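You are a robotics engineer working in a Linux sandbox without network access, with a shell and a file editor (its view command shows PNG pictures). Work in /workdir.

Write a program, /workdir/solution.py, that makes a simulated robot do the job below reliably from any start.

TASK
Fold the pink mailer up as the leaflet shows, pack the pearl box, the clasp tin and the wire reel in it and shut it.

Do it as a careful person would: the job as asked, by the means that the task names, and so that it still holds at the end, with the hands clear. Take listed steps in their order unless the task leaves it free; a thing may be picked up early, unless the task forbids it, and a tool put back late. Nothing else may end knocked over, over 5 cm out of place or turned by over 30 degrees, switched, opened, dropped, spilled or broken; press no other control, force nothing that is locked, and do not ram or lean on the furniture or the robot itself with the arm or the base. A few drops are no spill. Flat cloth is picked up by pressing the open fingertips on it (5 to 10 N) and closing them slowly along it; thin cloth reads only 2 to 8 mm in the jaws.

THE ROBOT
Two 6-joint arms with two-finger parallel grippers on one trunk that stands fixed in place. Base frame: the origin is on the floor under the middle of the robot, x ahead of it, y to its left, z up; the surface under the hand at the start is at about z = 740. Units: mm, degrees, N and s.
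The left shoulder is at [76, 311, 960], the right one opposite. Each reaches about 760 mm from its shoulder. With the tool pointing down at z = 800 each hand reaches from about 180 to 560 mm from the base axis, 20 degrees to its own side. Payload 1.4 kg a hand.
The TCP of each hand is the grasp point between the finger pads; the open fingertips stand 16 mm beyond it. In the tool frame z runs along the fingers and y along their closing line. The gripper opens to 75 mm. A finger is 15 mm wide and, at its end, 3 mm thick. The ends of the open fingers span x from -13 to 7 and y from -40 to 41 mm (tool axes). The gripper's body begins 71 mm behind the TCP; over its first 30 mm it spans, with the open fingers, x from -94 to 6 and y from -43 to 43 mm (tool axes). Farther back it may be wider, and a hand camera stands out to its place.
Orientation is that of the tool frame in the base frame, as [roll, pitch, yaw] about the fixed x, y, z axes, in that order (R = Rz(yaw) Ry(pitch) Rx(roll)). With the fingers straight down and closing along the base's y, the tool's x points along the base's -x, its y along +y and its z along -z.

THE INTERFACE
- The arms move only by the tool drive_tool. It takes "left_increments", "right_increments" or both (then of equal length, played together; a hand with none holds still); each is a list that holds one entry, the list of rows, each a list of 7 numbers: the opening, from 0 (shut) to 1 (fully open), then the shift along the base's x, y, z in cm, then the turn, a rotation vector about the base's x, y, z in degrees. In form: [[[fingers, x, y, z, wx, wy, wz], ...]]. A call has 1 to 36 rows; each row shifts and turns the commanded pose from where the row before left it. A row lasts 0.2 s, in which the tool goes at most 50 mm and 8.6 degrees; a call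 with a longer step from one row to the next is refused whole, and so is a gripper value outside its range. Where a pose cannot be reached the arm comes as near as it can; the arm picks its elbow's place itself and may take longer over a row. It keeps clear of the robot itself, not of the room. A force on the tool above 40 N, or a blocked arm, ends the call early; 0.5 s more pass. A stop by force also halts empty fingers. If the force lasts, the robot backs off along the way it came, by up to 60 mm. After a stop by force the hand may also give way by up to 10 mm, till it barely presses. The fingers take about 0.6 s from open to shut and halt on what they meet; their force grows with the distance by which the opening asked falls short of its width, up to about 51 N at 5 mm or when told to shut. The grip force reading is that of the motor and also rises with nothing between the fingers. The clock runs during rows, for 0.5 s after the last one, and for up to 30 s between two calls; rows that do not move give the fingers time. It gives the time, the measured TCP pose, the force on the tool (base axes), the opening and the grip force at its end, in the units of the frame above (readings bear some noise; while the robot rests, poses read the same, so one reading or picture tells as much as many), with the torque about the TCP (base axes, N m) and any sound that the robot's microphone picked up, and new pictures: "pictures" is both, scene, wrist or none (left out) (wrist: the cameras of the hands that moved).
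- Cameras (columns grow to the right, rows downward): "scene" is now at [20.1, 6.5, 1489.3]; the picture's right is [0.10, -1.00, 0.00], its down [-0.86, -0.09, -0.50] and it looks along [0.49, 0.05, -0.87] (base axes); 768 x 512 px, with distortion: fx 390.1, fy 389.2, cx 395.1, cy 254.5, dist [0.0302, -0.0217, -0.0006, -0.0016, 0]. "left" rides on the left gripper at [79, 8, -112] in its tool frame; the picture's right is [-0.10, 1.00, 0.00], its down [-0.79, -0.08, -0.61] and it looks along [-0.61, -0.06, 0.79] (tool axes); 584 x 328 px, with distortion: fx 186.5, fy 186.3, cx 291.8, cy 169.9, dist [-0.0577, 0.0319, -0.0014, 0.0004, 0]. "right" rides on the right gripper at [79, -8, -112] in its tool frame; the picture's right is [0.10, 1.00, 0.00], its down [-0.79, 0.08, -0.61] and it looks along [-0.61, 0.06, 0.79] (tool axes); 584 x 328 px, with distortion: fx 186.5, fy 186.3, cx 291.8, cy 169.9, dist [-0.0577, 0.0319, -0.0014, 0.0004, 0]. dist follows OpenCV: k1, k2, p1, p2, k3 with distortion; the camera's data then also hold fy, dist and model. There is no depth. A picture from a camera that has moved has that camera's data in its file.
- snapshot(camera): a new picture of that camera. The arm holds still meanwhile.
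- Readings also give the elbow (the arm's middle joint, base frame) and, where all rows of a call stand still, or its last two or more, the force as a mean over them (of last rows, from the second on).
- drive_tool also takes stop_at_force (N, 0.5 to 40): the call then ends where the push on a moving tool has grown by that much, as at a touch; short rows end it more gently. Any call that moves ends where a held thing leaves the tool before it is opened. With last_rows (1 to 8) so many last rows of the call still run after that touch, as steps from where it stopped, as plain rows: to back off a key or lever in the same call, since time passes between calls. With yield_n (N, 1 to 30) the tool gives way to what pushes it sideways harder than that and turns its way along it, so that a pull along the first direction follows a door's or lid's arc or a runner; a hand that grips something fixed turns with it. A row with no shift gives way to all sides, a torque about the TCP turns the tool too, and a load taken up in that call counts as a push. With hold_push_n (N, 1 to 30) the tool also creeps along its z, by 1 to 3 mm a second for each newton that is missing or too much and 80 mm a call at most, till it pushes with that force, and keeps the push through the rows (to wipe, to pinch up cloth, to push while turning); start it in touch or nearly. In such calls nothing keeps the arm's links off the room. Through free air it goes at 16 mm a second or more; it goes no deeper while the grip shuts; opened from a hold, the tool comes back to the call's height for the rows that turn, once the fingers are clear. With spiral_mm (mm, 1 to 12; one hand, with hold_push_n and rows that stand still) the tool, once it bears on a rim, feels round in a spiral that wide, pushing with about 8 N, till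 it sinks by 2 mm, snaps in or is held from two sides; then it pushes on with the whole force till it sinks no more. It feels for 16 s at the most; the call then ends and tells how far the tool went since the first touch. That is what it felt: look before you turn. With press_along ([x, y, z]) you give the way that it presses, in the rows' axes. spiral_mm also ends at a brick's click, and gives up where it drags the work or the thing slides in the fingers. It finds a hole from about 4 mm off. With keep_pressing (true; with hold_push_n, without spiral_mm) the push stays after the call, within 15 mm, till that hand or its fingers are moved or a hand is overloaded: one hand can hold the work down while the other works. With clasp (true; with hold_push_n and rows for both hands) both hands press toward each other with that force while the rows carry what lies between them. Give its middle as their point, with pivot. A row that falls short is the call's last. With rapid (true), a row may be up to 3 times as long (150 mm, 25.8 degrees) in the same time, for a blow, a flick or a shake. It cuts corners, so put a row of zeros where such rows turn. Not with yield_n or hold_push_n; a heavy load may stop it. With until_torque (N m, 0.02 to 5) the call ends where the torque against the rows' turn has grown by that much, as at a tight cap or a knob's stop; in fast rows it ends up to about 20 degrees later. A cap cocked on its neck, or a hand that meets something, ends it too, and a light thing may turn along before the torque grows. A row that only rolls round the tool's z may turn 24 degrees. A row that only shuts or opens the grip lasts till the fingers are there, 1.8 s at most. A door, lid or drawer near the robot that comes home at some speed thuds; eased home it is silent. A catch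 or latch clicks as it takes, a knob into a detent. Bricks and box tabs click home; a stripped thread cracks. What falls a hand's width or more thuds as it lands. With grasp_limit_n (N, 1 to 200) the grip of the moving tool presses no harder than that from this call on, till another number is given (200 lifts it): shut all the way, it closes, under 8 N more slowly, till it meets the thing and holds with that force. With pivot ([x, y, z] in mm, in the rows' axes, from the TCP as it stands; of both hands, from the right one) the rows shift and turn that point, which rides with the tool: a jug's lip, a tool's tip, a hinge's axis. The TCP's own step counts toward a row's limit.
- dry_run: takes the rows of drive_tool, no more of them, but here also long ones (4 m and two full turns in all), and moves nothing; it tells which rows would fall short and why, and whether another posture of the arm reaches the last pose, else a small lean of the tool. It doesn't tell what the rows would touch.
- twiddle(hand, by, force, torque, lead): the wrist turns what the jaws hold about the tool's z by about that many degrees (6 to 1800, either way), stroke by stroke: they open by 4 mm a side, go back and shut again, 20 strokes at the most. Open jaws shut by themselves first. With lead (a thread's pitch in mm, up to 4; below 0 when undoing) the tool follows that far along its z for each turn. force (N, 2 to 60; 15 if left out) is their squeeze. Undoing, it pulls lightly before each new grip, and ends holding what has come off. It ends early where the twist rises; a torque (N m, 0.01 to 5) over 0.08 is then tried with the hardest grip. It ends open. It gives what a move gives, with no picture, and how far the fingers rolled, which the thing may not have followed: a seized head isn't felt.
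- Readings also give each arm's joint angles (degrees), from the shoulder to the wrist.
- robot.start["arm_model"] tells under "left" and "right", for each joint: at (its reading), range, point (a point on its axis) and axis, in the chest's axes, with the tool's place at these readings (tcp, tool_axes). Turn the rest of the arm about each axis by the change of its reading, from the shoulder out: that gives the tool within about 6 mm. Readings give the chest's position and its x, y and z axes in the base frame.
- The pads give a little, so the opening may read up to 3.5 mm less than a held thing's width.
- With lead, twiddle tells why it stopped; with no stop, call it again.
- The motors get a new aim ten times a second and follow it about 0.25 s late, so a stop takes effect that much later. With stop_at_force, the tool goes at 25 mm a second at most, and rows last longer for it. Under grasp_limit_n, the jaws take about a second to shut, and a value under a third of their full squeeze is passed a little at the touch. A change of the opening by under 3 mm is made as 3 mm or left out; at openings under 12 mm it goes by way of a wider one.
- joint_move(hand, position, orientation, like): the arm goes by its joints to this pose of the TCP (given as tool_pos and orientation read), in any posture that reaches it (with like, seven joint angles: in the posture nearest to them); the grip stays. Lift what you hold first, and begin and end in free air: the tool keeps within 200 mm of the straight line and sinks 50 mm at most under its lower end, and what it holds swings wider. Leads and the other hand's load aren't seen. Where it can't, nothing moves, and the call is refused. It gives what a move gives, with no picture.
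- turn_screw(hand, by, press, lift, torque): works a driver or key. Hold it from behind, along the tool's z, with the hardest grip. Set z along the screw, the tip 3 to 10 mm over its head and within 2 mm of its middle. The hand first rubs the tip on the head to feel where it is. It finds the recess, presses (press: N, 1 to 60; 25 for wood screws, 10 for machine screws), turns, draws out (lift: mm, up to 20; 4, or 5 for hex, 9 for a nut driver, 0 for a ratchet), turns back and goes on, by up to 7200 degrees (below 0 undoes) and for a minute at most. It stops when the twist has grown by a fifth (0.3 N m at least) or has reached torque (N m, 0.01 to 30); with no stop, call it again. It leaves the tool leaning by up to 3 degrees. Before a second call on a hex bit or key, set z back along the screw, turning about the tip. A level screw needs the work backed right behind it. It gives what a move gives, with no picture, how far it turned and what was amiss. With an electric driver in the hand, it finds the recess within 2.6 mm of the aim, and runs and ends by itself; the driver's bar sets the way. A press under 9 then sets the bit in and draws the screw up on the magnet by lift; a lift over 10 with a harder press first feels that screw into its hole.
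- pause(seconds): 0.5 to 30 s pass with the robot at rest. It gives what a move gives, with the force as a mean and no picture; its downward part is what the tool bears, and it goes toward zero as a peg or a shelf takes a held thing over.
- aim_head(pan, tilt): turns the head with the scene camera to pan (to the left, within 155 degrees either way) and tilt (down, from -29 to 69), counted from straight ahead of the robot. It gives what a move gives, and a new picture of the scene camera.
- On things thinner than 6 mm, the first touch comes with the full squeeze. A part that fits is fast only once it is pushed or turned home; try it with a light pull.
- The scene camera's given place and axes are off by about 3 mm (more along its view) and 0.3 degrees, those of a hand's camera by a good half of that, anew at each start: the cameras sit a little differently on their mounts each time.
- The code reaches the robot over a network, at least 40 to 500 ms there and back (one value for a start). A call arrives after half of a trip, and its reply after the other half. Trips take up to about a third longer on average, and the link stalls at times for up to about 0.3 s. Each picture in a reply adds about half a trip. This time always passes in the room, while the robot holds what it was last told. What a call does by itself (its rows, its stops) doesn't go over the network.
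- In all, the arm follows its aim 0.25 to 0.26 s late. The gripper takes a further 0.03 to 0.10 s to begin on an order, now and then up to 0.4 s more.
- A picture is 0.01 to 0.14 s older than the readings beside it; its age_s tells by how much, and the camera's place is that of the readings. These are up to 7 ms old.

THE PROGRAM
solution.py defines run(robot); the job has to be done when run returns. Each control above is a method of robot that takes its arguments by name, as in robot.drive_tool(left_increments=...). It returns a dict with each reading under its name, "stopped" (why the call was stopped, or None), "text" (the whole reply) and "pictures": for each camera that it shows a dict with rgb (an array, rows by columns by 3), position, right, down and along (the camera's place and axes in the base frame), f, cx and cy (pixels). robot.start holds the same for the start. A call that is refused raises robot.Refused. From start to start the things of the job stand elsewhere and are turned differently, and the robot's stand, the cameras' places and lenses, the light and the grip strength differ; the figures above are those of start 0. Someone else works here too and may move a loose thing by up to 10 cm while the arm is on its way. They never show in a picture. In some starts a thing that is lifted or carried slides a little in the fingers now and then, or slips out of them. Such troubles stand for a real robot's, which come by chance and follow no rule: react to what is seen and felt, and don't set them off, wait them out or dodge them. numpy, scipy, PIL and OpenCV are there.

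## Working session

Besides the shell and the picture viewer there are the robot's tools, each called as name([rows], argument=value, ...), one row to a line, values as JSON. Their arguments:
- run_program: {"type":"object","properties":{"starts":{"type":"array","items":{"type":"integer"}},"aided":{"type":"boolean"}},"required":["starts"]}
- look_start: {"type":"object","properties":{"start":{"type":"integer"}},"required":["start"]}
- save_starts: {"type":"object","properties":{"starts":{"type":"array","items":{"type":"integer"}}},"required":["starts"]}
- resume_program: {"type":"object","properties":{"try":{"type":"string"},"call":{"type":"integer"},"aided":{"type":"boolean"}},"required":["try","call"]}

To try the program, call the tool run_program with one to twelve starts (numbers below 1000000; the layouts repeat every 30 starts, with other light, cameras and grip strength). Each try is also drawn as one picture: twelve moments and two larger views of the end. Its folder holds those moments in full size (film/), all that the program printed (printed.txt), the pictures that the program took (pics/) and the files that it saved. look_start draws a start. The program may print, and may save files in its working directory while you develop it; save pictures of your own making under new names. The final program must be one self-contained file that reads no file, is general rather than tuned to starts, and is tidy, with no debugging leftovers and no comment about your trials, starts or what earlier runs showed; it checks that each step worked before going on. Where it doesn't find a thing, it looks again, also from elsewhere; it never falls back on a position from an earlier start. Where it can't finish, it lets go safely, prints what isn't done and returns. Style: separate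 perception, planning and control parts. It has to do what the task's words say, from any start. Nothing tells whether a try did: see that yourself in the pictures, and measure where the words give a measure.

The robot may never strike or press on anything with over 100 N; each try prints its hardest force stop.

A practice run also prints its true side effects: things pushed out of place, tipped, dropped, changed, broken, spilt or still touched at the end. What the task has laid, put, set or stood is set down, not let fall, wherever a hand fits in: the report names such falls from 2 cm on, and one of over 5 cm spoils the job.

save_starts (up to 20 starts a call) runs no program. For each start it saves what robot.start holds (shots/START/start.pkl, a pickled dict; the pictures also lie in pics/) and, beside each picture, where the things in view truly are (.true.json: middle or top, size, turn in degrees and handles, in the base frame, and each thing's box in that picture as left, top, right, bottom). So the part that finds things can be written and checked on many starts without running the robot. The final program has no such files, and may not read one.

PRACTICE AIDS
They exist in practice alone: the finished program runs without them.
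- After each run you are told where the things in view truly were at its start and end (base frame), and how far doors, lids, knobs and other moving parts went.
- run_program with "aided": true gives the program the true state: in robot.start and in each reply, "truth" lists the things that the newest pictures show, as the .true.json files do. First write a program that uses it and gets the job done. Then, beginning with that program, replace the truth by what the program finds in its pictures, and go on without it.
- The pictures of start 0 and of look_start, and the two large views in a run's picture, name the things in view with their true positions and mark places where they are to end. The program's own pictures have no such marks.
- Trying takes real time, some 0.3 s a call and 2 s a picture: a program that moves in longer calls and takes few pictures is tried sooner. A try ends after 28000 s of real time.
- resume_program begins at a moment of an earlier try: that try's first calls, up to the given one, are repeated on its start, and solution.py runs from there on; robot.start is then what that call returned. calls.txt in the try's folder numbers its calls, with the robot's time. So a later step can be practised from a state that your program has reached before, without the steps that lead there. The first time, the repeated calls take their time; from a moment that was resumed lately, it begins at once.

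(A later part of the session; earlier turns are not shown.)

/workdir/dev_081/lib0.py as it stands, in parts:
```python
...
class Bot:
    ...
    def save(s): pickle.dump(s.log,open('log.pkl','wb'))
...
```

run_program(starts=[76,77,78,79,80,81,82,83,84,85,86,87])

```text
start 76: the program ran to its end; ended at 1505 s after 707 calls; force stops 2, the hardest at 41 N; side effects: none; picture: runs/151_start76/film.png
truly, at the start (base frame, mm): pink mailer middle [535.0, 64.0, 741.0], turned 75.0 degrees; pearl box middle [430.0, 474.0, 748.0], turned 97.0 degrees; pink mailer inside top [531.0, 65.0, 743.0], turned 75.0 degrees; clasp tin middle [644.0, 459.0, 748.0], turned 14.0 degrees; wire reel middle [543.0, -274.0, 748.0], turned -130.0 degrees; pink mailer left lid wing middle [337.0, 2.0, 741.0], turned to 0.0 degrees (shut 90.0, open 0.0); pink mailer right lid wing middle [394.0, 215.0, 741.0], turned to 0.0 degrees (shut 90.0, open 0.0); pink mailer left back ear middle [420.0, -30.0, 741.0], turned to 0.0 degrees (shut 90.0, open 0.0); pink mailer tuck flap middle [286.0, 130.0, 741.0], turned to -0.0 degrees (shut 90.0, open 0.0); pink mailer lid middle [366.0, 109.0, 741.0], turned to -0.0 degrees (shut 90.0, open 0.0); pink mailer right back ear middle [482.0, 202.0, 741.0], turned to 0.0 degrees (shut 90.0, open 0.0); pink mailer left inner wall middle [483.0, -129.0, 741.0], turned to 0.0 degrees (shut 90.0, open 0.0); pink mailer left wall top middle [492.0, -96.0, 741.0], turned to 0.0 degrees (shut 90.0, open 0.0); pink mailer left outer wall middle [501.0, -62.0, 741.0], turned to -0.0 degrees (shut 90.0, open 0.0); pink mailer back wall middle [449.0, 86.0, 741.0], turned to -0.0 degrees (shut 90.0, open 0.0); pink mailer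 right outer wall middle [568.0, 189.0, 741.0], turned to -0.0 degrees (shut 90.0, open 0.0)
truly, at the end (base frame, mm): 
truly, parts that move: pink mailer left lid wing turns from 90 (shut) to 0 (open) degrees: 0 at the start, 0 to 91.4 on the way, 89 at the end; pink mailer right lid wing turns from 90 (shut) to 0 (open) degrees: 0 at the start, -16.7 to 92 on the way, 89 at the end; pink mailer left back ear turns from 90 (shut) to 0 (open) degrees: 0 at the start, -60.6 to 156.2 on the way, 89.5 at the end; pink mailer tuck flap turns from 90 (shut) to 0 (open) degrees: -0 at the start, -1.4 to 113.5 on the way, 88.3 at the end; pink mailer lid turns from 90 (shut) to 0 (open) degrees: -0 at the start, -37.6 to 91.2 on the way, 91.2 at the end; pink mailer right back ear turns from 90 (shut) to 0 (open) degrees: 0 at the start, -60.6 to 154.4 on the way, 89.5 at the end; pink mailer left inner wall turns from 90 (shut) to 0 (open) degrees: 0 at the start, 0 to 109.6 on the way, 96.1 at the end; pink mailer left wall top turns from 90 (shut) to 0 (open) degrees: 0 at the start, -0.1 to 99.1 on the way, 83.3 at the end
The mailer is folded, packed and shut.

start 77: the program ran to its end; ended at 1384 s after 630 calls; force stops 0; side effects: none; picture: runs/151_start77/film.png
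truly, at the start (base frame, mm): pink mailer middle [317.0, 115.0, 741.0], turned -115.0 degrees; pearl box middle [322.0, 391.0, 748.0], turned 169.0 degrees; pink mailer inside top [321.0, 113.0, 743.0], turned -115.0 degrees; clasp tin middle [519.0, 353.0, 748.0], turned -19.0 degrees; wire reel middle [263.0, -182.0, 748.0], turned 151.0 degrees; pink mailer right outer wall middle [262.0, -3.0, 741.0], turned to -0.0 degrees (shut 90.0, open 0.0); pink mailer right wall top middle [247.0, -34.0, 741.0], turned to 0.0 degrees (shut 90.0, open 0.0); pink mailer right inner wall middle [232.0, -65.0, 741.0], turned to 0.0 degrees (shut 90.0, open 0.0); pink mailer right back ear middle [344.0, -31.0, 741.0], turned to 0.0 degrees (shut 90.0, open 0.0); pink mailer right front ear middle [188.0, 43.0, 741.0], turned to -0.0 degrees (shut 90.0, open 0.0); pink mailer back wall middle [397.0, 77.0, 741.0], turned to -0.0 degrees (shut 90.0, open 0.0); pink mailer left front ear middle [290.0, 260.0, 741.0], turned to -0.0 degrees (shut 90.0, open 0.0); pink mailer right lid wing middle [428.0, -60.0, 741.0], turned to 0.0 degrees (shut 90.0, open 0.0); pink mailer front wall middle [238.0, 152.0, 741.0], turned to 0.0 degrees (shut 90.0, open 0.0); pink mailer left wall top middle [388.0, 264.0, 741.0], turned to 0.0 degrees (shut 90.0, open 0.0); pink mailer left inner wall middle [402.0, 295.0, 741.0], turned to 0.0 degrees (shut 90.0, open 0.0)
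truly, at the end (base frame, mm): 
truly, parts that move: pink mailer right outer wall turns from 90 (shut) to 0 (open) degrees: -0 at the start, -0.1 to 90.4 on the way, 89.6 at the end; pink mailer right wall top turns from 90 (shut) to 0 (open) degrees: 0 at the start, -0.4 to 99.2 on the way, 83.1 at the end; pink mailer right inner wall turns from 90 (shut) to 0 (open) degrees: 0 at the start, 0 to 109.6 on the way, 96.3 at the end; pink mailer right back ear turns from 90 (shut) to 0 (open) degrees: 0 at the start, -53 to 153.3 on the way, 89.5 at the end; pink mailer right front ear turns from 90 (shut) to 0 (open) degrees: -0 at the start, -23.2 to 171.9 on the way, 89.5 at the end; pink mailer back wall turns from 90 (shut) to 0 (open) degrees: -0 at the start, -0.1 to 153.4 on the way, 91.2 at the end; pink mailer left front ear turns from 90 (shut) to 0 (open) degrees: -0 at the start, -23.2 to 166.3 on the way, 89.5 at the end; pink mailer right lid wing turns from 90 (shut) to 0 (open) degrees: 0 at the start, -16.1 to 92.8 on the way, 89 at the end
The mailer is folded, packed and shut.

start 78: the program ran to its end; ended at 1658 s after 704 calls; force stops 4, the hardest at 40 N; side effects: none; picture: runs/151_start78/film.png
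truly, at the start (base frame, mm): pink mailer middle [462.0, 139.0, 741.0], turned -73.0 degrees; pearl box middle [505.0, 459.0, 748.0], turned -12.0 degrees; pink mailer inside top [466.0, 140.0, 743.0], turned -73.0 degrees; clasp tin middle [645.0, 379.0, 748.0], turned -179.0 degrees; wire reel middle [630.0, -77.0, 748.0], turned 177.0 degrees; pink mailer right front ear middle [414.0, 0.0, 741.0], turned to -0.0 degrees (shut 90.0, open 0.0); pink mailer front wall middle [378.0, 114.0, 741.0], turned to 0.0 degrees (shut 90.0, open 0.0); pink mailer right outer wall middle [500.0, 15.0, 741.0], turned to -0.0 degrees (shut 90.0, open 0.0); pink mailer right wall top middle [510.0, -19.0, 741.0], turned to 0.0 degrees (shut 90.0, open 0.0); pink mailer right inner wall middle [519.0, -52.0, 741.0], turned to 0.0 degrees (shut 90.0, open 0.0); pink mailer left front ear middle [345.0, 229.0, 741.0], turned to -0.0 degrees (shut 90.0, open 0.0); pink mailer right back ear middle [580.0, 49.0, 741.0], turned to 0.0 degrees (shut 90.0, open 0.0); pink mailer left inner wall middle [405.0, 330.0, 741.0], turned to 0.0 degrees (shut 90.0, open 0.0); pink mailer left outer wall middle [425.0, 264.0, 741.0], turned to -0.0 degrees (shut 90.0, open 0.0); pink mailer back wall middle [547.0, 165.0, 741.0], turned to -0.0 degrees (shut 90.0, open 0.0); pink mailer left wall top middle [415.0, 297.0, 741.0], turned to 0.0 degrees (shut 90.0, open 0.0)
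truly, at the end (base frame, mm): pink mailer middle [434.0, -4.0, 741.0], turned -92.0 degrees; pearl box middle [434.0, -2.0, 751.0], turned -2.0 degrees; pink mailer inside top [438.0, -4.0, 743.0], turned -92.0 degrees; clasp tin middle [440.0, 54.0, 751.0], turned 82.0 degrees; wire reel middle [522.0, -484.0, 748.0], turned 138.0 degrees; pink mailer right lid wing middle [506.0, -116.0, 857.0], turned to -8.1 degrees (shut 90.0, open 0.0); pink mailer left lid wing middle [510.0, 104.0, 858.0], turned to 0.1 degrees (shut 90.0, open 0.0); pink mailer right wall top middle [431.0, -99.0, 805.0], turned to 82.0 degrees (shut 90.0, open 0.0); pink mailer left wall top middle [437.0, 92.0, 805.0], turned to 80.5 degrees (shut 90.0, open 0.0); pink mailer left front ear middle [405.0, 93.0, 772.0], turned to 89.5 degrees (shut 90.0, open 0.0); pink mailer right outer wall middle [431.0, -102.0, 773.0], turned to 89.6 degrees (shut 90.0, open 0.0); pink mailer left outer wall middle [437.0, 95.0, 773.0], turned to 89.6 degrees (shut 90.0, open 0.0); pink mailer right inner wall middle [431.0, -95.0, 774.0], turned to 97.3 degrees (shut 90.0, open 0.0); pink mailer left inner wall middle [437.0, 88.0, 775.0], turned to 98.8 degrees (shut 90.0, open 0.0); pink mailer tuck flap middle [530.0, -6.0, 937.0], turned to -0.9 degrees (shut 90.0, open 0.0); pink mailer lid middle [506.0, -6.0, 857.0], turned to -15.6 degrees (shut 90.0, open 0.0)
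truly, parts that move: pink mailer right front ear turns from 90 (shut) to 0 (open) degrees: -0 at the start, -27.9 to 170.4 on the way, 89.5 at the end; pink mailer front wall turns from 90 (shut) to 0 (open) degrees: 0 at the start, -0.1 to 147.1 on the way, 89 at the end; pink mailer right outer wall turns from 90 (shut) to 0 (open) degrees: -0 at the start, -0.1 to 90.4 on the way, 89.6 at the end; pink mailer right wall top turns from 90 (shut) to 0 (open) degrees: 0 at the start, -0.2 to 99.1 on the way, 82 at the end; pink mailer right inner wall turns from 90 (shut) to 0 (open) degrees: 0 at the start, 0 to 111.3 on the way, 97.3 at the end; pink mailer left front ear turns from 90 (shut) to 0 (open) degrees: -0 at the start, -27.9 to 165.3 on the way, 89.5 at the end; pink mailer right back ear turns from 90 (shut) to 0 (open) degrees: 0 at the start, -48.1 to 155.7 on the way, 89.5 at the end; pink mailer left inner wall turns from 90 (shut) to 0 (open) degrees: 0 at the start, -0.1 to 110.3 on the way, 98.8 at the end
Stopped: not to be seen: wire reel. Not done: packing the three things; shutting the lid.

start 79: the program ran to its end; ended at 1495 s after 663 calls; force stops 0; side effects: none; picture: runs/151_start79/film.png
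truly, at the start (base frame, mm): pink mailer middle [495.0, 124.0, 741.0], turned -179.0 degrees; pearl box middle [552.0, 452.0, 748.0], turned -154.0 degrees; pink mailer inside top [495.0, 120.0, 743.0], turned -179.0 degrees; clasp tin middle [415.0, 384.0, 748.0], turned 44.0 degrees; wire reel middle [554.0, -263.0, 748.0], turned -123.0 degrees; pink mailer right front ear middle [373.0, 208.0, 741.0], turned to -0.0 degrees (shut 90.0, open 0.0); pink mailer right wall top middle [330.0, 120.0, 741.0], turned to 0.0 degrees (shut 90.0, open 0.0); pink mailer right inner wall middle [296.0, 119.0, 741.0], turned to 0.0 degrees (shut 90.0, open 0.0); pink mailer right back ear middle [377.0, 35.0, 741.0], turned to 0.0 degrees (shut 90.0, open 0.0); pink mailer right outer wall middle [365.0, 121.0, 741.0], turned to -0.0 degrees (shut 90.0, open 0.0); pink mailer right lid wing middle [389.0, -53.0, 741.0], turned to 0.0 degrees (shut 90.0, open 0.0); pink mailer front wall middle [493.0, 212.0, 741.0], turned to 0.0 degrees (shut 90.0, open 0.0); pink mailer lid middle [500.0, -50.0, 741.0], turned to -0.0 degrees (shut 90.0, open 0.0); pink mailer back wall middle [497.0, 36.0, 741.0], turned to -0.0 degrees (shut 90.0, open 0.0); pink mailer tuck flap middle [502.0, -133.0, 741.0], turned to -0.0 degrees (shut 90.0, open 0.0); pink mailer left front ear middle [613.0, 214.0, 741.0], turned to -0.0 degrees (shut 90.0, open 0.0)
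truly, at the end (base frame, mm): 
truly, parts that move: pink mailer right front ear turns from 90 (shut) to 0 (open) degrees: -0 at the start, -25.3 to 168.5 on the way, 89.5 at the end; pink mailer right wall top turns from 90 (shut) to 0 (open) degrees: 0 at the start, -0.1 to 99.3 on the way, 82.7 at the end; pink mailer right inner wall turns from 90 (shut) to 0 (open) degrees: 0 at the start, -0.2 to 107.2 on the way, 96.6 at the end; pink mailer right back ear turns from 90 (shut) to 0 (open) degrees: 0 at the start, -54 to 153.8 on the way, 89.5 at the end; pink mailer right outer wall turns from 90 (shut) to 0 (open) degrees: -0 at the start, -0.1 to 90.4 on the way, 89.6 at the end; pink mailer right lid wing turns from 90 (shut) to 0 (open) degrees: 0 at the start, -18 to 91.6 on the way, 89 at the end; pink mailer front wall turns from 90 (shut) to 0 (open) degrees: 0 at the start, -0.2 to 145.5 on the way, 89.2 at the end; pink mailer lid turns from 90 (shut) to 0 (open) degrees: -0 at the start, -35.6 to 91.2 on the way, 91.2 at the end
The mailer is folded, packed and shut.

start 80: the program ran to its end; ended at 1475 s after 676 calls; force stops 1, the hardest at 40 N; side effects: none; picture: runs/151_start80/film.png
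truly, at the start (base frame, mm): pink mailer middle [439.0, -25.0, 741.0], turned -62.0 degrees; pearl box middle [438.0, 298.0, 748.0], turned 172.0 degrees; pink mailer inside top [443.0, -24.0, 743.0], turned -62.0 degrees; clasp tin middle [599.0, 336.0, 748.0], turned -29.0 degrees; wire reel middle [419.0, -265.0, 748.0], turned 108.0 degrees; pink mailer front wall middle [362.0, -67.0, 741.0], turned to 0.0 degrees (shut 90.0, open 0.0); pink mailer left inner wall middle [346.0, 150.0, 741.0], turned to 0.0 degrees (shut 90.0, open 0.0); pink mailer left wall top middle [362.0, 120.0, 741.0], turned to 0.0 degrees (shut 90.0, open 0.0); pink mailer left front ear middle [306.0, 40.0, 741.0], turned to -0.0 degrees (shut 90.0, open 0.0); pink mailer left outer wall middle [378.0, 89.0, 741.0], turned to -0.0 degrees (shut 90.0, open 0.0); pink mailer right front ear middle [419.0, -172.0, 741.0], turned to -0.0 degrees (shut 90.0, open 0.0); pink mailer left back ear middle [460.0, 121.0, 741.0], turned to 0.0 degrees (shut 90.0, open 0.0); pink mailer right outer wall middle [500.0, -140.0, 741.0], turned to -0.0 degrees (shut 90.0, open 0.0); pink mailer left lid wing middle [542.0, 154.0, 741.0], turned to 0.0 degrees (shut 90.0, open 0.0); pink mailer back wall middle [517.0, 16.0, 741.0], turned to -0.0 degrees (shut 90.0, open 0.0); pink mailer right wall top middle [516.0, -171.0, 741.0], turned to 0.0 degrees (shut 90.0, open 0.0)
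truly, at the end (base frame, mm): 
truly, parts that move: pink mailer front wall turns from 90 (shut) to 0 (open) degrees: 0 at the start, 0 to 145 on the way, 89.2 at the end; pink mailer left inner wall turns from 90 (shut) to 0 (open) degrees: 0 at the start, 0 to 110.4 on the way, 97.9 at the end; pink mailer left wall top turns from 90 (shut) to 0 (open) degrees: 0 at the start, -0.3 to 98.9 on the way, 81.4 at the end; pink mailer left front ear turns from 90 (shut) to 0 (open) degrees: -0 at the start, -23.6 to 167 on the way, 89.5 at the end; pink mailer left outer wall turns from 90 (shut) to 0 (open) degrees: -0 at the start, -0.1 to 90.4 on the way, 89.6 at the end; pink mailer right front ear turns from 90 (shut) to 0 (open) degrees: -0 at the start, -23.6 to 171.9 on the way, 89.5 at the end; pink mailer left back ear turns from 90 (shut) to 0 (open) degrees: 0 at the start, -59.2 to 154.3 on the way, 89.5 at the end; pink mailer right outer wall turns from 90 (shut) to 0 (open) degrees: -0 at the start, -0.1 to 90.4 on the way, 89.6 at the end
The mailer is folded, packed and shut.

start 81: the program ran to its end; ended at 1446 s after 669 calls; force stops 0; side effects: none; picture: runs/151_start81/film.png
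truly, at the start (base frame, mm): pink mailer middle [466.0, 149.0, 741.0], turned 164.0 degrees; pearl box middle [557.0, 383.0, 748.0], turned 42.0 degrees; pink mailer inside top [465.0, 145.0, 743.0], turned 164.0 degrees; clasp tin middle [337.0, 443.0, 748.0], turned 98.0 degrees; wire reel middle [317.0, -226.0, 748.0], turned 48.0 degrees; pink mailer right lid wing middle [310.0, 13.0, 741.0], turned to 0.0 degrees (shut 90.0, open 0.0); pink mailer right front ear middle [375.0, 266.0, 741.0], turned to -0.0 degrees (shut 90.0, open 0.0); pink mailer right back ear middle [326.0, 100.0, 741.0], turned to 0.0 degrees (shut 90.0, open 0.0); pink mailer lid middle [416.0, -18.0, 741.0], turned to -0.0 degrees (shut 90.0, open 0.0); pink mailer right wall top middle [308.0, 196.0, 741.0], turned to -0.0 degrees (shut 90.0, open 0.0); pink mailer right inner wall middle [275.0, 206.0, 741.0], turned to -0.0 degrees (shut 90.0, open 0.0); pink mailer tuck flap middle [393.0, -97.0, 741.0], turned to -0.0 degrees (shut 90.0, open 0.0); pink mailer right outer wall middle [341.0, 186.0, 741.0], turned to -0.0 degrees (shut 90.0, open 0.0); pink mailer back wall middle [441.0, 65.0, 741.0], turned to -0.0 degrees (shut 90.0, open 0.0); pink mailer front wall middle [491.0, 233.0, 741.0], turned to 0.0 degrees (shut 90.0, open 0.0); pink mailer left lid wing middle [522.0, -50.0, 741.0], turned to 0.0 degrees (shut 90.0, open 0.0)
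truly, at the end (base frame, mm): 
truly, parts that move: pink mailer right lid wing turns from 90 (shut) to 0 (open) degrees: 0 at the start, -15.2 to 91.8 on the way, 89 at the end; pink mailer right front ear turns from 90 (shut) to 0 (open) degrees: -0 at the start, -24.9 to 168.7 on the way, 89.5 at the end; pink mailer right back ear turns from 90 (shut) to 0 (open) degrees: 0 at the start, -61.6 to 156.4 on the way, 89.5 at the end; pink mailer lid turns from 90 (shut) to 0 (open) degrees: -0 at the start, -38.2 to 91.2 on the way, 91.2 at the end; pink mailer right wall top turns from 90 (shut) to 0 (open) degrees: -0 at the start, -0.2 to 99.2 on the way, 83.1 at the end; pink mailer right inner wall turns from 90 (shut) to 0 (open) degrees: -0 at the start, -0.3 to 110.2 on the way, 96.2 at the end; pink mailer tuck flap turns from 90 (shut) to 0 (open) degrees: -0 at the start, -1.4 to 116.6 on the way, 88.4 at the end; pink mailer right outer wall turns from 90 (shut) to 0 (open) degrees: -0 at the start, -0.1 to 90.4 on the way, 89.6 at the end
The mailer is folded, packed and shut.

start 82: the program ran to its end; ended at 1619 s after 637 calls; force stops 0; side effects: none; picture: runs/151_start82/film.png
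truly, at the start (base frame, mm): pink mailer middle [427.0, 71.0, 741.0], turned -114.0 degrees; pearl box middle [434.0, 429.0, 748.0], turned 96.0 degrees; pink mailer inside top [431.0, 70.0, 743.0], turned -114.0 degrees; clasp tin middle [325.0, 268.0, 748.0], turned 35.0 degrees; wire reel middle [470.0, -260.0, 748.0], turned -128.0 degrees; pink mailer right front ear middle [300.0, -4.0, 741.0], turned to -0.0 degrees (shut 90.0, open 0.0); pink mailer right wall top middle [361.0, -80.0, 741.0], turned to 0.0 degrees (shut 90.0, open 0.0); pink mailer right outer wall middle [375.0, -48.0, 741.0], turned to -0.0 degrees (shut 90.0, open 0.0); pink mailer left front ear middle [396.0, 216.0, 741.0], turned to -0.0 degrees (shut 90.0, open 0.0); pink mailer right inner wall middle [347.0, -111.0, 741.0], turned to 0.0 degrees (shut 90.0, open 0.0); pink mailer front wall middle [347.0, 107.0, 741.0], turned to 0.0 degrees (shut 90.0, open 0.0); pink mailer left wall top middle [494.0, 222.0, 741.0], turned to 0.0 degrees (shut 90.0, open 0.0); pink mailer left outer wall middle [480.0, 190.0, 741.0], turned to -0.0 degrees (shut 90.0, open 0.0); pink mailer right back ear middle [458.0, -74.0, 741.0], turned to 0.0 degrees (shut 90.0, open 0.0); pink mailer left inner wall middle [508.0, 253.0, 741.0], turned to 0.0 degrees (shut 90.0, open 0.0); pink mailer back wall middle [508.0, 36.0, 741.0], turned to -0.0 degrees (shut 90.0, open 0.0)
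truly, at the end (base frame, mm): 
truly, parts that move: pink mailer right front ear turns from 90 (shut) to 0 (open) degrees: -0 at the start, -26.3 to 171.6 on the way, 89.5 at the end; pink mailer right wall top turns from 90 (shut) to 0 (open) degrees: 0 at the start, -0.1 to 99.1 on the way, 83.3 at the end; pink mailer right outer wall turns from 90 (shut) to 0 (open) degrees: -0 at the start, -0.2 to 90.4 on the way, 89.6 at the end; pink mailer left front ear turns from 90 (shut) to 0 (open) degrees: -0 at the start, -26.3 to 167.6 on the way, 89.5 at the end; pink mailer right inner wall turns from 90 (shut) to 0 (open) degrees: 0 at the start, -0.1 to 107.5 on the way, 96 at the end; pink mailer front wall turns from 90 (shut) to 0 (open) degrees: 0 at the start, 0 to 145.9 on the way, 89.2 at the end; pink mailer left wall top turns from 90 (shut) to 0 (open) degrees: 0 at the start, 0 to 98.2 on the way, 82.2 at the end; pink mailer left outer wall turns from 90 (shut) to 0 (open) degrees: -0 at the start, -0.2 to 90.4 on the way, 89.6 at the end
The mailer is folded, packed and shut.

start 83: the program ran to its end; ended at 1503 s after 657 calls; force stops 1, the hardest at 40 N; side effects: none; picture: runs/151_start83/film.png
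truly, at the start (base frame, mm): pink mailer middle [462.0, 33.0, 741.0], turned -135.0 degrees; pearl box middle [612.0, 365.0, 748.0], turned -67.0 degrees; pink mailer inside top [465.0, 30.0, 743.0], turned -135.0 degrees; clasp tin middle [451.0, 273.0, 748.0], turned 104.0 degrees; wire reel middle [448.0, -290.0, 748.0], turned -135.0 degrees; pink mailer right wall top middle [345.0, -82.0, 741.0], turned to 0.0 degrees (shut 90.0, open 0.0); pink mailer right inner wall middle [320.0, -107.0, 741.0], turned to 0.0 degrees (shut 90.0, open 0.0); pink mailer right outer wall middle [369.0, -58.0, 741.0], turned to -0.0 degrees (shut 90.0, open 0.0); pink mailer right front ear middle [316.0, 11.0, 741.0], turned to -0.0 degrees (shut 90.0, open 0.0); pink mailer right back ear middle [437.0, -113.0, 741.0], turned to 0.0 degrees (shut 90.0, open 0.0); pink mailer front wall middle [401.0, 96.0, 741.0], turned to 0.0 degrees (shut 90.0, open 0.0); pink mailer right lid wing middle [506.0, -169.0, 741.0], turned to 0.0 degrees (shut 90.0, open 0.0); pink mailer back wall middle [524.0, -30.0, 741.0], turned to -0.0 degrees (shut 90.0, open 0.0); pink mailer lid middle [584.0, -91.0, 741.0], turned to -0.0 degrees (shut 90.0, open 0.0); pink mailer left front ear middle [487.0, 179.0, 741.0], turned to -0.0 degrees (shut 90.0, open 0.0); pink mailer left outer wall middle [555.0, 124.0, 741.0], turned to -0.0 degrees (shut 90.0, open 0.0)
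truly, at the end (base frame, mm): 
truly, parts that move: pink mailer right wall top turns from 90 (shut) to 0 (open) degrees: 0 at the start, -0.2 to 99.3 on the way, 83.3 at the end; pink mailer right inner wall turns from 90 (shut) to 0 (open) degrees: 0 at the start, 0 to 110.2 on the way, 96.1 at the end; pink mailer right outer wall turns from 90 (shut) to 0 (open) degrees: -0 at the start, -0.1 to 90.4 on the way, 89.6 at the end; pink mailer right front ear turns from 90 (shut) to 0 (open) degrees: -0 at the start, -16.2 to 170.3 on the way, 89.5 at the end; pink mailer right back ear turns from 90 (shut) to 0 (open) degrees: 0 at the start, -68.5 to 153.8 on the way, 89.5 at the end; pink mailer front wall turns from 90 (shut) to 0 (open) degrees: 0 at the start, 0 to 142.2 on the way, 89.2 at the end; pink mailer right lid wing turns from 90 (shut) to 0 (open) degrees: 0 at the start, -17.1 to 93.2 on the way, 89 at the end; pink mailer back wall turns from 90 (shut) to 0 (open) degrees: -0 at the start, -0.1 to 158.2 on the way, 91.2 at the end
The mailer is folded, packed and shut.

start 84: the program ran to its end; ended at 1460 s after 682 calls; force stops 1, the hardest at 40 N; side effects: none; picture: runs/151_start84/film.png
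truly, at the start (base frame, mm): pink mailer middle [461.0, -42.0, 741.0], turned -125.0 degrees; pearl box middle [341.0, 184.0, 748.0], turned -98.0 degrees; pink mailer inside top [464.0, -44.0, 743.0], turned -125.0 degrees; clasp tin middle [598.0, 325.0, 748.0], turned -156.0 degrees; wire reel middle [487.0, -345.0, 748.0], turned 100.0 degrees; pink mailer left front ear middle [458.0, 106.0, 741.0], turned to -0.0 degrees (shut 90.0, open 0.0); pink mailer right front ear middle [321.0, -91.0, 741.0], turned to -0.0 degrees (shut 90.0, open 0.0); pink mailer right wall top middle [367.0, -178.0, 741.0], turned to 0.0 degrees (shut 90.0, open 0.0); pink mailer right inner wall middle [347.0, -206.0, 741.0], turned to 0.0 degrees (shut 90.0, open 0.0); pink mailer right outer wall middle [387.0, -149.0, 741.0], turned to -0.0 degrees (shut 90.0, open 0.0); pink mailer front wall middle [389.0, 8.0, 741.0], turned to 0.0 degrees (shut 90.0, open 0.0); pink mailer left outer wall middle [535.0, 65.0, 741.0], turned to -0.0 degrees (shut 90.0, open 0.0); pink mailer right back ear middle [464.0, -190.0, 741.0], turned to 0.0 degrees (shut 90.0, open 0.0); pink mailer left wall top middle [555.0, 93.0, 741.0], turned to 0.0 degrees (shut 90.0, open 0.0); pink mailer left inner wall middle [574.0, 122.0, 741.0], turned to 0.0 degrees (shut 90.0, open 0.0); pink mailer back wall middle [533.0, -92.0, 741.0], turned to -0.0 degrees (shut 90.0, open 0.0)
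truly, at the end (base frame, mm): 
truly, parts that move: pink mailer left front ear turns from 90 (shut) to 0 (open) degrees: -0 at the start, -28.1 to 164.4 on the way, 89.5 at the end; pink mailer right front ear turns from 90 (shut) to 0 (open) degrees: -0 at the start, -28.1 to 169.8 on the way, 89.5 at the end; pink mailer right wall top turns from 90 (shut) to 0 (open) degrees: 0 at the start, -0.1 to 99.1 on the way, 82.4 at the end; pink mailer right inner wall turns from 90 (shut) to 0 (open) degrees: 0 at the start, 0 to 111.4 on the way, 97 at the end; pink mailer right outer wall turns from 90 (shut) to 0 (open) degrees: -0 at the start, -0.1 to 90.4 on the way, 89.6 at the end; pink mailer front wall turns from 90 (shut) to 0 (open) degrees: 0 at the start, -0.1 to 147.1 on the way, 89.2 at the end; pink mailer left outer wall turns from 90 (shut) to 0 (open) degrees: -0 at the start, -0.1 to 90.4 on the way, 89.6 at the end; pink mailer right back ear turns from 90 (shut) to 0 (open) degrees: 0 at the start, -51.7 to 154.7 on the way, 89.5 at the end
The mailer is folded, packed and shut.

start 85: the program ran to its end; ended at 687 s after 241 calls; force stops 0; side effects: none; picture: runs/151_start85/film.png
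truly, at the start (base frame, mm): pink mailer middle [511.0, 191.0, 741.0], turned 33.0 degrees; pearl box middle [383.0, 567.0, 748.0], turned -57.0 degrees; pink mailer inside top [508.0, 194.0, 743.0], turned 33.0 degrees; clasp tin middle [539.0, 522.0, 748.0], turned 67.0 degrees; wire reel middle [467.0, -198.0, 748.0], turned 155.0 degrees; pink mailer left inner wall middle [344.0, 82.0, 741.0], turned to 0.0 degrees (shut 90.0, open 0.0); pink mailer left wall top middle [372.0, 101.0, 741.0], turned to 0.0 degrees (shut 90.0, open 0.0); pink mailer left outer wall middle [402.0, 120.0, 741.0], turned to -0.0 degrees (shut 90.0, open 0.0); pink mailer left front ear middle [457.0, 52.0, 741.0], turned to -0.0 degrees (shut 90.0, open 0.0); pink mailer left back ear middle [363.0, 198.0, 741.0], turned to 0.0 degrees (shut 90.0, open 0.0); pink mailer tuck flap middle [370.0, 406.0, 741.0], turned to -0.0 degrees (shut 90.0, open 0.0); pink mailer left lid wing middle [323.0, 277.0, 741.0], turned to 0.0 degrees (shut 90.0, open 0.0); pink mailer front wall middle [558.0, 117.0, 741.0], turned to 0.0 degrees (shut 90.0, open 0.0); pink mailer lid middle [415.0, 337.0, 741.0], turned to -0.0 degrees (shut 90.0, open 0.0); pink mailer back wall middle [462.0, 264.0, 741.0], turned to -0.0 degrees (shut 90.0, open 0.0); pink mailer right lid wing middle [507.0, 397.0, 741.0], turned to 0.0 degrees (shut 90.0, open 0.0)
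truly, at the end (base frame, mm): pink mailer middle [410.0, -83.0, 741.0], turned -119.0 degrees; pearl box middle [383.0, 567.0, 748.0], turned -57.0 degrees; pink mailer inside top [414.0, -85.0, 743.0], turned -119.0 degrees; clasp tin middle [539.0, 522.0, 748.0], turned 67.0 degrees; wire reel middle [459.0, -443.0, 748.0], turned 122.0 degrees; pink mailer right outer wall middle [347.0, -196.0, 742.0], turned to 0.1 degrees (shut 90.0, open 0.0); pink mailer right back ear middle [427.0, -230.0, 742.0], turned to 0.2 degrees (shut 90.0, open 0.0); pink mailer right inner wall middle [314.0, -255.0, 752.0], turned to 19.1 degrees (shut 90.0, open 0.0); pink mailer right wall top middle [330.0, -227.0, 742.0], turned to 0.1 degrees (shut 90.0, open 0.0); pink mailer right front ear middle [278.0, -146.0, 751.0], turned to -0.0 degrees (shut 90.0, open 0.0); pink mailer right lid wing middle [510.0, -262.0, 754.0], turned to 32.6 degrees (shut 90.0, open 0.0); pink mailer left front ear middle [395.0, 63.0, 751.0], turned to 0.1 degrees (shut 90.0, open 0.0); pink mailer back wall middle [487.0, -126.0, 742.0], turned to 0.0 degrees (shut 90.0, open 0.0); pink mailer left inner wall middle [507.0, 89.0, 753.0], turned to 20.2 degrees (shut 90.0, open 0.0); pink mailer front wall middle [335.0, -41.0, 752.0], turned to 19.0 degrees (shut 90.0, open 0.0); pink mailer left wall top middle [491.0, 60.0, 742.0], turned to 0.1 degrees (shut 90.0, open 0.0)
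truly, parts that move: pink mailer left inner wall turns from 90 (shut) to 0 (open) degrees: 0 at the start, 0 to 44.2 on the way, 20.2 at the end; pink mailer left wall top turns from 90 (shut) to 0 (open) degrees: 0 at the start, -0.4 to 0.5 on the way, 0.1 at the end; pink mailer left outer wall turns from 90 (shut) to 0 (open) degrees: -0 at the start, -0.1 to 0.3 on the way, 0.2 at the end; pink mailer left front ear turns from 90 (shut) to 0 (open) degrees: -0 at the start, -0 to 0.2 on the way, 0.1 at the end; pink mailer left back ear turns from 90 (shut) to 0 (open) degrees: 0 at the start, 0 to 0.3 on the way, 0.3 at the end; pink mailer tuck flap turns from 90 (shut) to 0 (open) degrees: -0 at the start, -0 to 0.4 on the way, 0.3 at the end; pink mailer left lid wing turns from 90 (shut) to 0 (open) degrees: 0 at the start, 0 to 0.3 on the way, 0.2 at the end; pink mailer front wall turns from 90 (shut) to 0 (open) degrees: 0 at the start, 0 to 41.8 on the way, 19 at the end
Stopped: the back wall does not rise. Not done: folding the back wall up; folding the front wall up; folding the four ears in; rolling and locking the left side wall; rolling and locking the right side wall; packing the three things; shutting the lid.

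start 86: the program ran to its end; ended at 973 s after 406 calls; force stops 3, the hardest at 40 N; side effects: none; picture: runs/151_start86/film.png
truly, at the start (base frame, mm): pink mailer middle [384.0, 91.0, 741.0], turned -101.0 degrees; pearl box middle [293.0, 481.0, 748.0], turned -104.0 degrees; pink mailer inside top [388.0, 91.0, 743.0], turned -101.0 degrees; clasp tin middle [301.0, 369.0, 748.0], turned -86.0 degrees; wire reel middle [452.0, -239.0, 748.0], turned -92.0 degrees; pink mailer right front ear middle [277.0, -10.0, 741.0], turned to -0.0 degrees (shut 90.0, open 0.0); pink mailer left inner wall middle [421.0, 287.0, 741.0], turned to 0.0 degrees (shut 90.0, open 0.0); pink mailer left wall top middle [415.0, 254.0, 741.0], turned to 0.0 degrees (shut 90.0, open 0.0); pink mailer right outer wall middle [361.0, -36.0, 741.0], turned to -0.0 degrees (shut 90.0, open 0.0); pink mailer right wall top middle [354.0, -71.0, 741.0], turned to 0.0 degrees (shut 90.0, open 0.0); pink mailer right inner wall middle [348.0, -104.0, 741.0], turned to 0.0 degrees (shut 90.0, open 0.0); pink mailer left front ear middle [321.0, 225.0, 741.0], turned to -0.0 degrees (shut 90.0, open 0.0); pink mailer left outer wall middle [408.0, 219.0, 741.0], turned to -0.0 degrees (shut 90.0, open 0.0); pink mailer front wall middle [298.0, 108.0, 741.0], turned to 0.0 degrees (shut 90.0, open 0.0); pink mailer right back ear middle [448.0, -42.0, 741.0], turned to 0.0 degrees (shut 90.0, open 0.0); pink mailer left back ear middle [492.0, 193.0, 741.0], turned to 0.0 degrees (shut 90.0, open 0.0)
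truly, at the end (base frame, mm): pink mailer middle [440.0, 1.0, 741.0], turned -90.0 degrees; pearl box middle [293.0, 481.0, 748.0], turned -104.0 degrees; pink mailer inside top [444.0, 1.0, 743.0], turned -90.0 degrees; clasp tin middle [397.0, 442.0, 748.0], turned -81.0 degrees; wire reel middle [443.0, -433.0, 748.0], turned -120.0 degrees; pink mailer right front ear middle [371.0, -120.0, 769.0], turned to -5.5 degrees (shut 90.0, open 0.0); pink mailer right inner wall middle [441.0, -197.0, 752.0], turned to 19.2 degrees (shut 90.0, open 0.0); pink mailer left front ear middle [394.0, 103.0, 778.0], turned to 72.9 degrees (shut 90.0, open 0.0); pink mailer left inner wall middle [438.0, 198.0, 752.0], turned to 19.3 degrees (shut 90.0, open 0.0); pink mailer left lid wing middle [536.0, 112.0, 852.0], turned to 0.1 degrees (shut 90.0, open 0.0); pink mailer right lid wing middle [542.0, -108.0, 849.0], turned to -12.1 degrees (shut 90.0, open 0.0); pink mailer right wall top middle [441.0, -164.0, 742.0], turned to 0.3 degrees (shut 90.0, open 0.0); pink mailer left wall top middle [439.0, 166.0, 742.0], turned to 0.3 degrees (shut 90.0, open 0.0); pink mailer right back ear middle [480.0, -93.0, 777.0], turned to 91.7 degrees (shut 90.0, open 0.0); pink mailer right outer wall middle [440.0, -129.0, 741.0], turned to -0.0 degrees (shut 90.0, open 0.0); pink mailer left back ear middle [479.0, 96.0, 777.0], turned to 89.9 degrees (shut 90.0, open 0.0)
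truly, parts that move: pink mailer right front ear turns from 90 (shut) to 0 (open) degrees: -0 at the start, -18.7 to 0.1 on the way, -5.5 at the end; pink mailer left inner wall turns from 90 (shut) to 0 (open) degrees: 0 at the start, 0 to 44 on the way, 19.3 at the end; pink mailer left wall top turns from 90 (shut) to 0 (open) degrees: 0 at the start, -0.3 to 0.8 on the way, 0.3 at the end; pink mailer right outer wall turns from 90 (shut) to 0 (open) degrees: -0 at the start, -0.1 to 0.7 on the way, -0 at the end; pink mailer right wall top turns from 90 (shut) to 0 (open) degrees: 0 at the start, -0.2 to 0.7 on the way, 0.3 at the end; pink mailer right inner wall turns from 90 (shut) to 0 (open) degrees: 0 at the start, 0 to 43 on the way, 19.2 at the end; pink mailer left front ear turns from 90 (shut) to 0 (open) degrees: -0 at the start, -18.7 to 167 on the way, 72.9 at the end; pink mailer left outer wall turns from 90 (shut) to 0 (open) degrees: -0 at the start, -0.1 to 0.2 on the way, 0 at the end
Stopped: the right ears do not stay in. Not done: folding the four ears in; rolling and locking the left side wall; rolling and locking the right side wall; packing the three things; shutting the lid.

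start 87: the program ran to its end; ended at 1278 s after 595 calls; force stops 0; side effects: none; picture: runs/151_start87/film.png
truly, at the start (base frame, mm): pink mailer middle [449.0, -19.0, 741.0], turned -85.0 degrees; pearl box middle [375.0, 267.0, 748.0], turned 97.0 degrees; pink mailer inside top [453.0, -19.0, 743.0], turned -85.0 degrees; clasp tin middle [408.0, 432.0, 748.0], turned -54.0 degrees; wire reel middle [524.0, -398.0, 748.0], turned -23.0 degrees; pink mailer left inner wall middle [433.0, 179.0, 741.0], turned to 0.0 degrees (shut 90.0, open 0.0); pink mailer right front ear middle [373.0, -146.0, 741.0], turned to -0.0 degrees (shut 90.0, open 0.0); pink mailer left wall top middle [435.0, 145.0, 741.0], turned to 0.0 degrees (shut 90.0, open 0.0); pink mailer front wall middle [362.0, -27.0, 741.0], turned to 0.0 degrees (shut 90.0, open 0.0); pink mailer left outer wall middle [438.0, 110.0, 741.0], turned to -0.0 degrees (shut 90.0, open 0.0); pink mailer left front ear middle [353.0, 93.0, 741.0], turned to -0.0 degrees (shut 90.0, open 0.0); pink mailer right outer wall middle [460.0, -149.0, 741.0], turned to -0.0 degrees (shut 90.0, open 0.0); pink mailer right wall top middle [463.0, -184.0, 741.0], turned to 0.0 degrees (shut 90.0, open 0.0); pink mailer left back ear middle [526.0, 107.0, 741.0], turned to 0.0 degrees (shut 90.0, open 0.0); pink mailer right inner wall middle [466.0, -218.0, 741.0], turned to 0.0 degrees (shut 90.0, open 0.0); pink mailer right back ear middle [546.0, -132.0, 741.0], turned to 0.0 degrees (shut 90.0, open 0.0)
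truly, at the end (base frame, mm): 
truly, parts that move: pink mailer left inner wall turns from 90 (shut) to 0 (open) degrees: 0 at the start, -0.1 to 110.7 on the way, 96.8 at the end; pink mailer right front ear turns from 90 (shut) to 0 (open) degrees: -0 at the start, -20.9 to 169.5 on the way, 89.5 at the end; pink mailer left wall top turns from 90 (shut) to 0 (open) degrees: 0 at the start, -0.4 to 98.4 on the way, 82.5 at the end; pink mailer front wall turns from 90 (shut) to 0 (open) degrees: 0 at the start, 0 to 144.1 on the way, 89.2 at the end; pink mailer left outer wall turns from 90 (shut) to 0 (open) degrees: -0 at the start, -0.2 to 90.4 on the way, 89.6 at the end; pink mailer left front ear turns from 90 (shut) to 0 (open) degrees: -0 at the start, -20.9 to 168 on the way, 89.5 at the end; pink mailer right outer wall turns from 90 (shut) to 0 (open) degrees: -0 at the start, -0.2 to 90.4 on the way, 89.6 at the end; pink mailer right wall top turns from 90 (shut) to 0 (open) degrees: 0 at the start, -0.1 to 99.1 on the way, 80.8 at the end
The mailer is folded, packed and shut.
```

View /workdir/runs/151_start78/film.png

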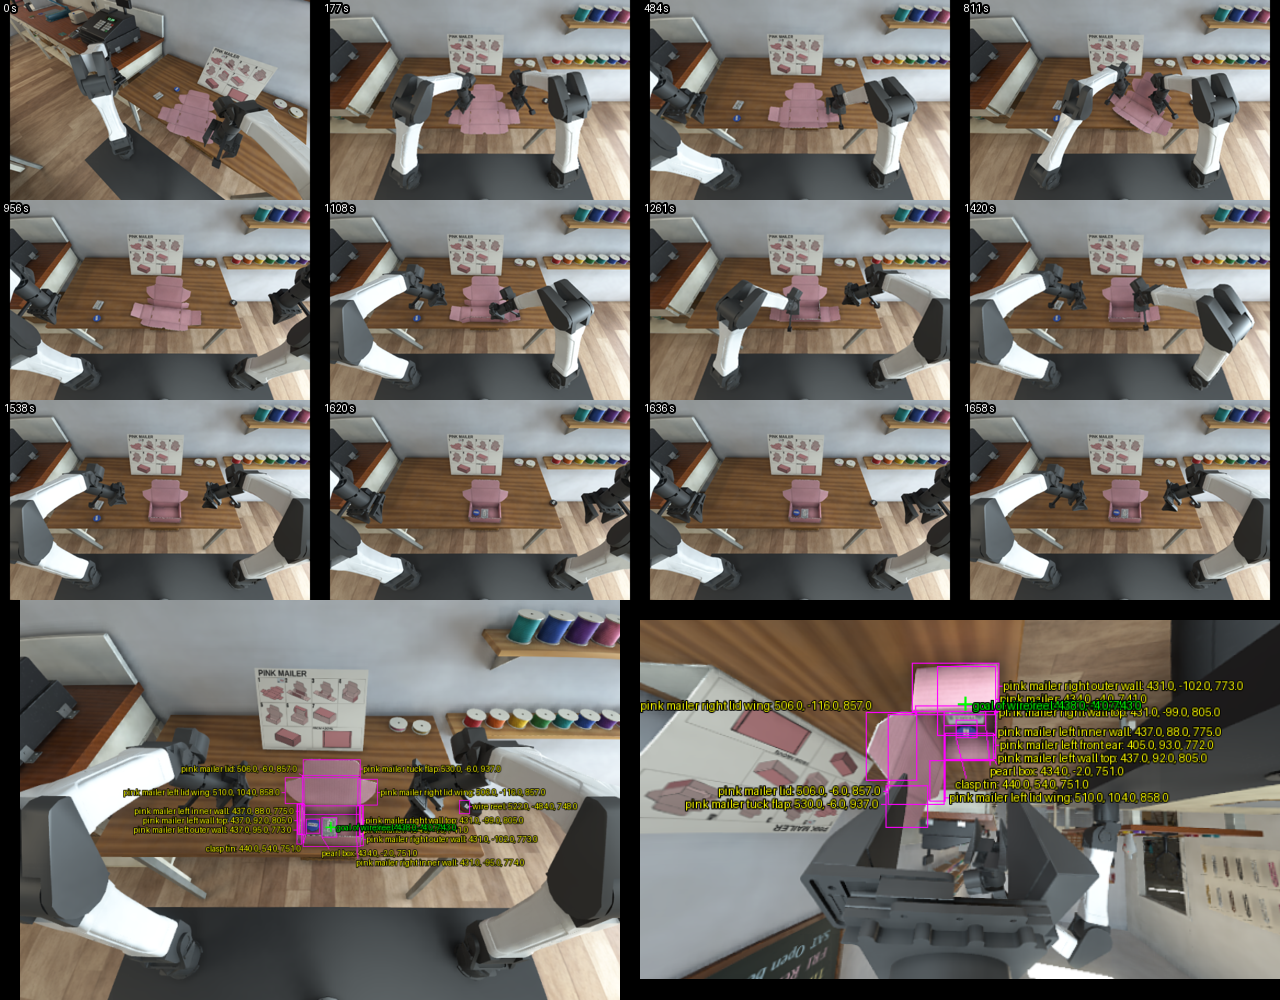

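```bash
cd /workdir; ls runs/151_start78 | head; ls runs/151_start78/pics | tail -40; tail -50 runs/151_start78/calls.txt | cut -c1-200
```

```text
calls.txt
film
film.png
pics
printed.txt
solution.py
705_scene.json
705_scene.png
711_scene.json
711_scene.png
713_right.json
713_right.png
714_scene.json
714_scene.png
717_scene.json
717_scene.png
718_left.json
718_left.png
719_right.json
719_right.png
721_scene.json
721_scene.png
722_left.json
722_left.png
723_right.json
723_right.png
725_scene.json
725_scene.png
726_scene.json
726_scene.png
727_left.json
727_left.png
728_right.json
728_right.png
729_scene.json
729_scene.png
731_scene.json
731_scene.png
732_scene.json
732_scene.png
733_left.json
733_left.png
734_right.json
734_right.png
735_scene.json
735_scene.png
655 1566.7 s drive_tool
656 1568.6 s drive_tool
657 1571.8 s drive_tool
658 1576.6 s drive_tool
659 1576.9 s snapshot
660 1581.4 s drive_tool
661 1581.7 s snapshot
662 1583.4 s drive_tool
663 1585.2 s drive_tool
664 1587.8 s drive_tool
665 1589.1 s drive_tool
666 1594.4 s drive_tool
667 1594.8 s snapshot
668 1599.4 s drive_tool
669 1601.1 s drive_tool
670 1603.0 s drive_tool
671 1605.8 s drive_tool
672 1608.5 s drive_tool
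673 1608.8 s snapshot
674 1613.7 s drive_tool
675 1614.1 s snapshot
676 1614.6 s snapshot
677 1616.2 s drive_tool
678 1620.1 s drive_tool
679 1620.4 s snapshot
680 1620.9 s snapshot
681 1621.5 s snapshot
682 1625.5 s drive_tool
683 1625.8 s snapshot
684 1626.3 s snapshot
685 1626.9 s snapshot
686 1630.8 s drive_tool
687 1632.4 s aim_head
688 1632.9 s snapshot
689 1633.5 s snapshot
690 1634.0 s snapshot
691 1635.8 s aim_head
692 1639.6 s drive_tool
693 1641.2 s aim_head
694 1641.7 s snapshot
695 1642.2 s snapshot
696 1642.7 s snapshot
697 1644.5 s aim_head
698 1646.2 s drive_tool
699 1648.0 s drive_tool
700 1650.7 s drive_tool
701 1651.9 s drive_tool
702 1653.3 s drive_tool
703 1655.2 s drive_tool
704 1657.6 s drive_tool
```

```bash
cd /workdir; ls runs/151_start78/pics | grep png | tr '\n' ' ' | cut -c1-2500; python3 - <<'E'
from PIL import Image
R='/workdir/runs/151_start78/pics/'
im=Image.new('RGB',(1536,1024))
a=Image.open(R+'717_scene.png'); im.paste(a,(0,0))
im.paste(a.crop((520,200,712,328)).resize((768,512),Image.LANCZOS),(768,0))
im.paste(Image.open(R+'713_right.png'),(0,512)); im.paste(Image.open(R+'732_scene.png'),(768,512))
im.save('/tmp/a.png')
E
```

```text
000_left.png 000_right.png 000_scene.png 001_scene.png 004_scene.png 005_left.png 005_right.png 007_left.png 007_right.png 008_left.png 008_right.png 010_left.png 010_right.png 013_scene.png 014_scene.png 015_scene.png 017_left.png 032_scene.png 035_right.png 044_scene.png 047_right.png 061_scene.png 063_scene.png 072_scene.png 074_scene.png 083_scene.png 085_scene.png 094_scene.png 095_left.png 095_right.png 096_left.png 096_right.png 098_left.png 098_right.png 099_left.png 099_right.png 101_left.png 101_right.png 104_scene.png 105_scene.png 108_scene.png 119_scene.png 120_right.png 124_scene.png 135_scene.png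 136_right.png 139_scene.png 152_scene.png 153_right.png 156_scene.png 167_scene.png 168_right.png 171_scene.png 182_scene.png 183_left.png 186_scene.png 197_scene.png 198_right.png 200_scene.png 208_scene.png 210_scene.png 217_scene.png 220_scene.png 231_scene.png 232_right.png 235_scene.png 257_scene.png 258_left.png 259_right.png 262_scene.png 285_scene.png 286_left.png 287_right.png 290_scene.png 297_scene.png 299_scene.png 326_scene.png 327_left.png 328_right.png 331_scene.png 336_scene.png 338_scene.png 346_scene.png 349_scene.png 384_scene.png 385_left.png 386_right.png 388_scene.png 394_scene.png 396_scene.png 402_scene.png 404_scene.png 431_scene.png 432_left.png 433_right.png 435_scene.png 457_scene.png 458_left.png 459_right.png 461_scene.png 472_scene.png 476_scene.png 478_scene.png 509_scene.png 510_left.png 511_right.png 513_scene.png 547_scene.png 548_left.png 549_right.png 551_scene.png 625_scene.png 626_left.png 627_right.png 641_scene.png 642_left.png 643_right.png 645_scene.png 680_scene.png 681_left.png 682_right.png 684_left.png 691_scene.png 697_scene.png 699_left.png 705_scene.png 711_scene.png 713_right.png 714_scene.png 717_scene.png 718_left.png 719_right.png 721_scene.png 722_left.png 723_right.png 725_scene.png 726_scene.png 727_left.png 728_right.png 729_scene.png 731_scene.png 732_scene.png 733_left.png 734_right.png 735_scene.png 
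```

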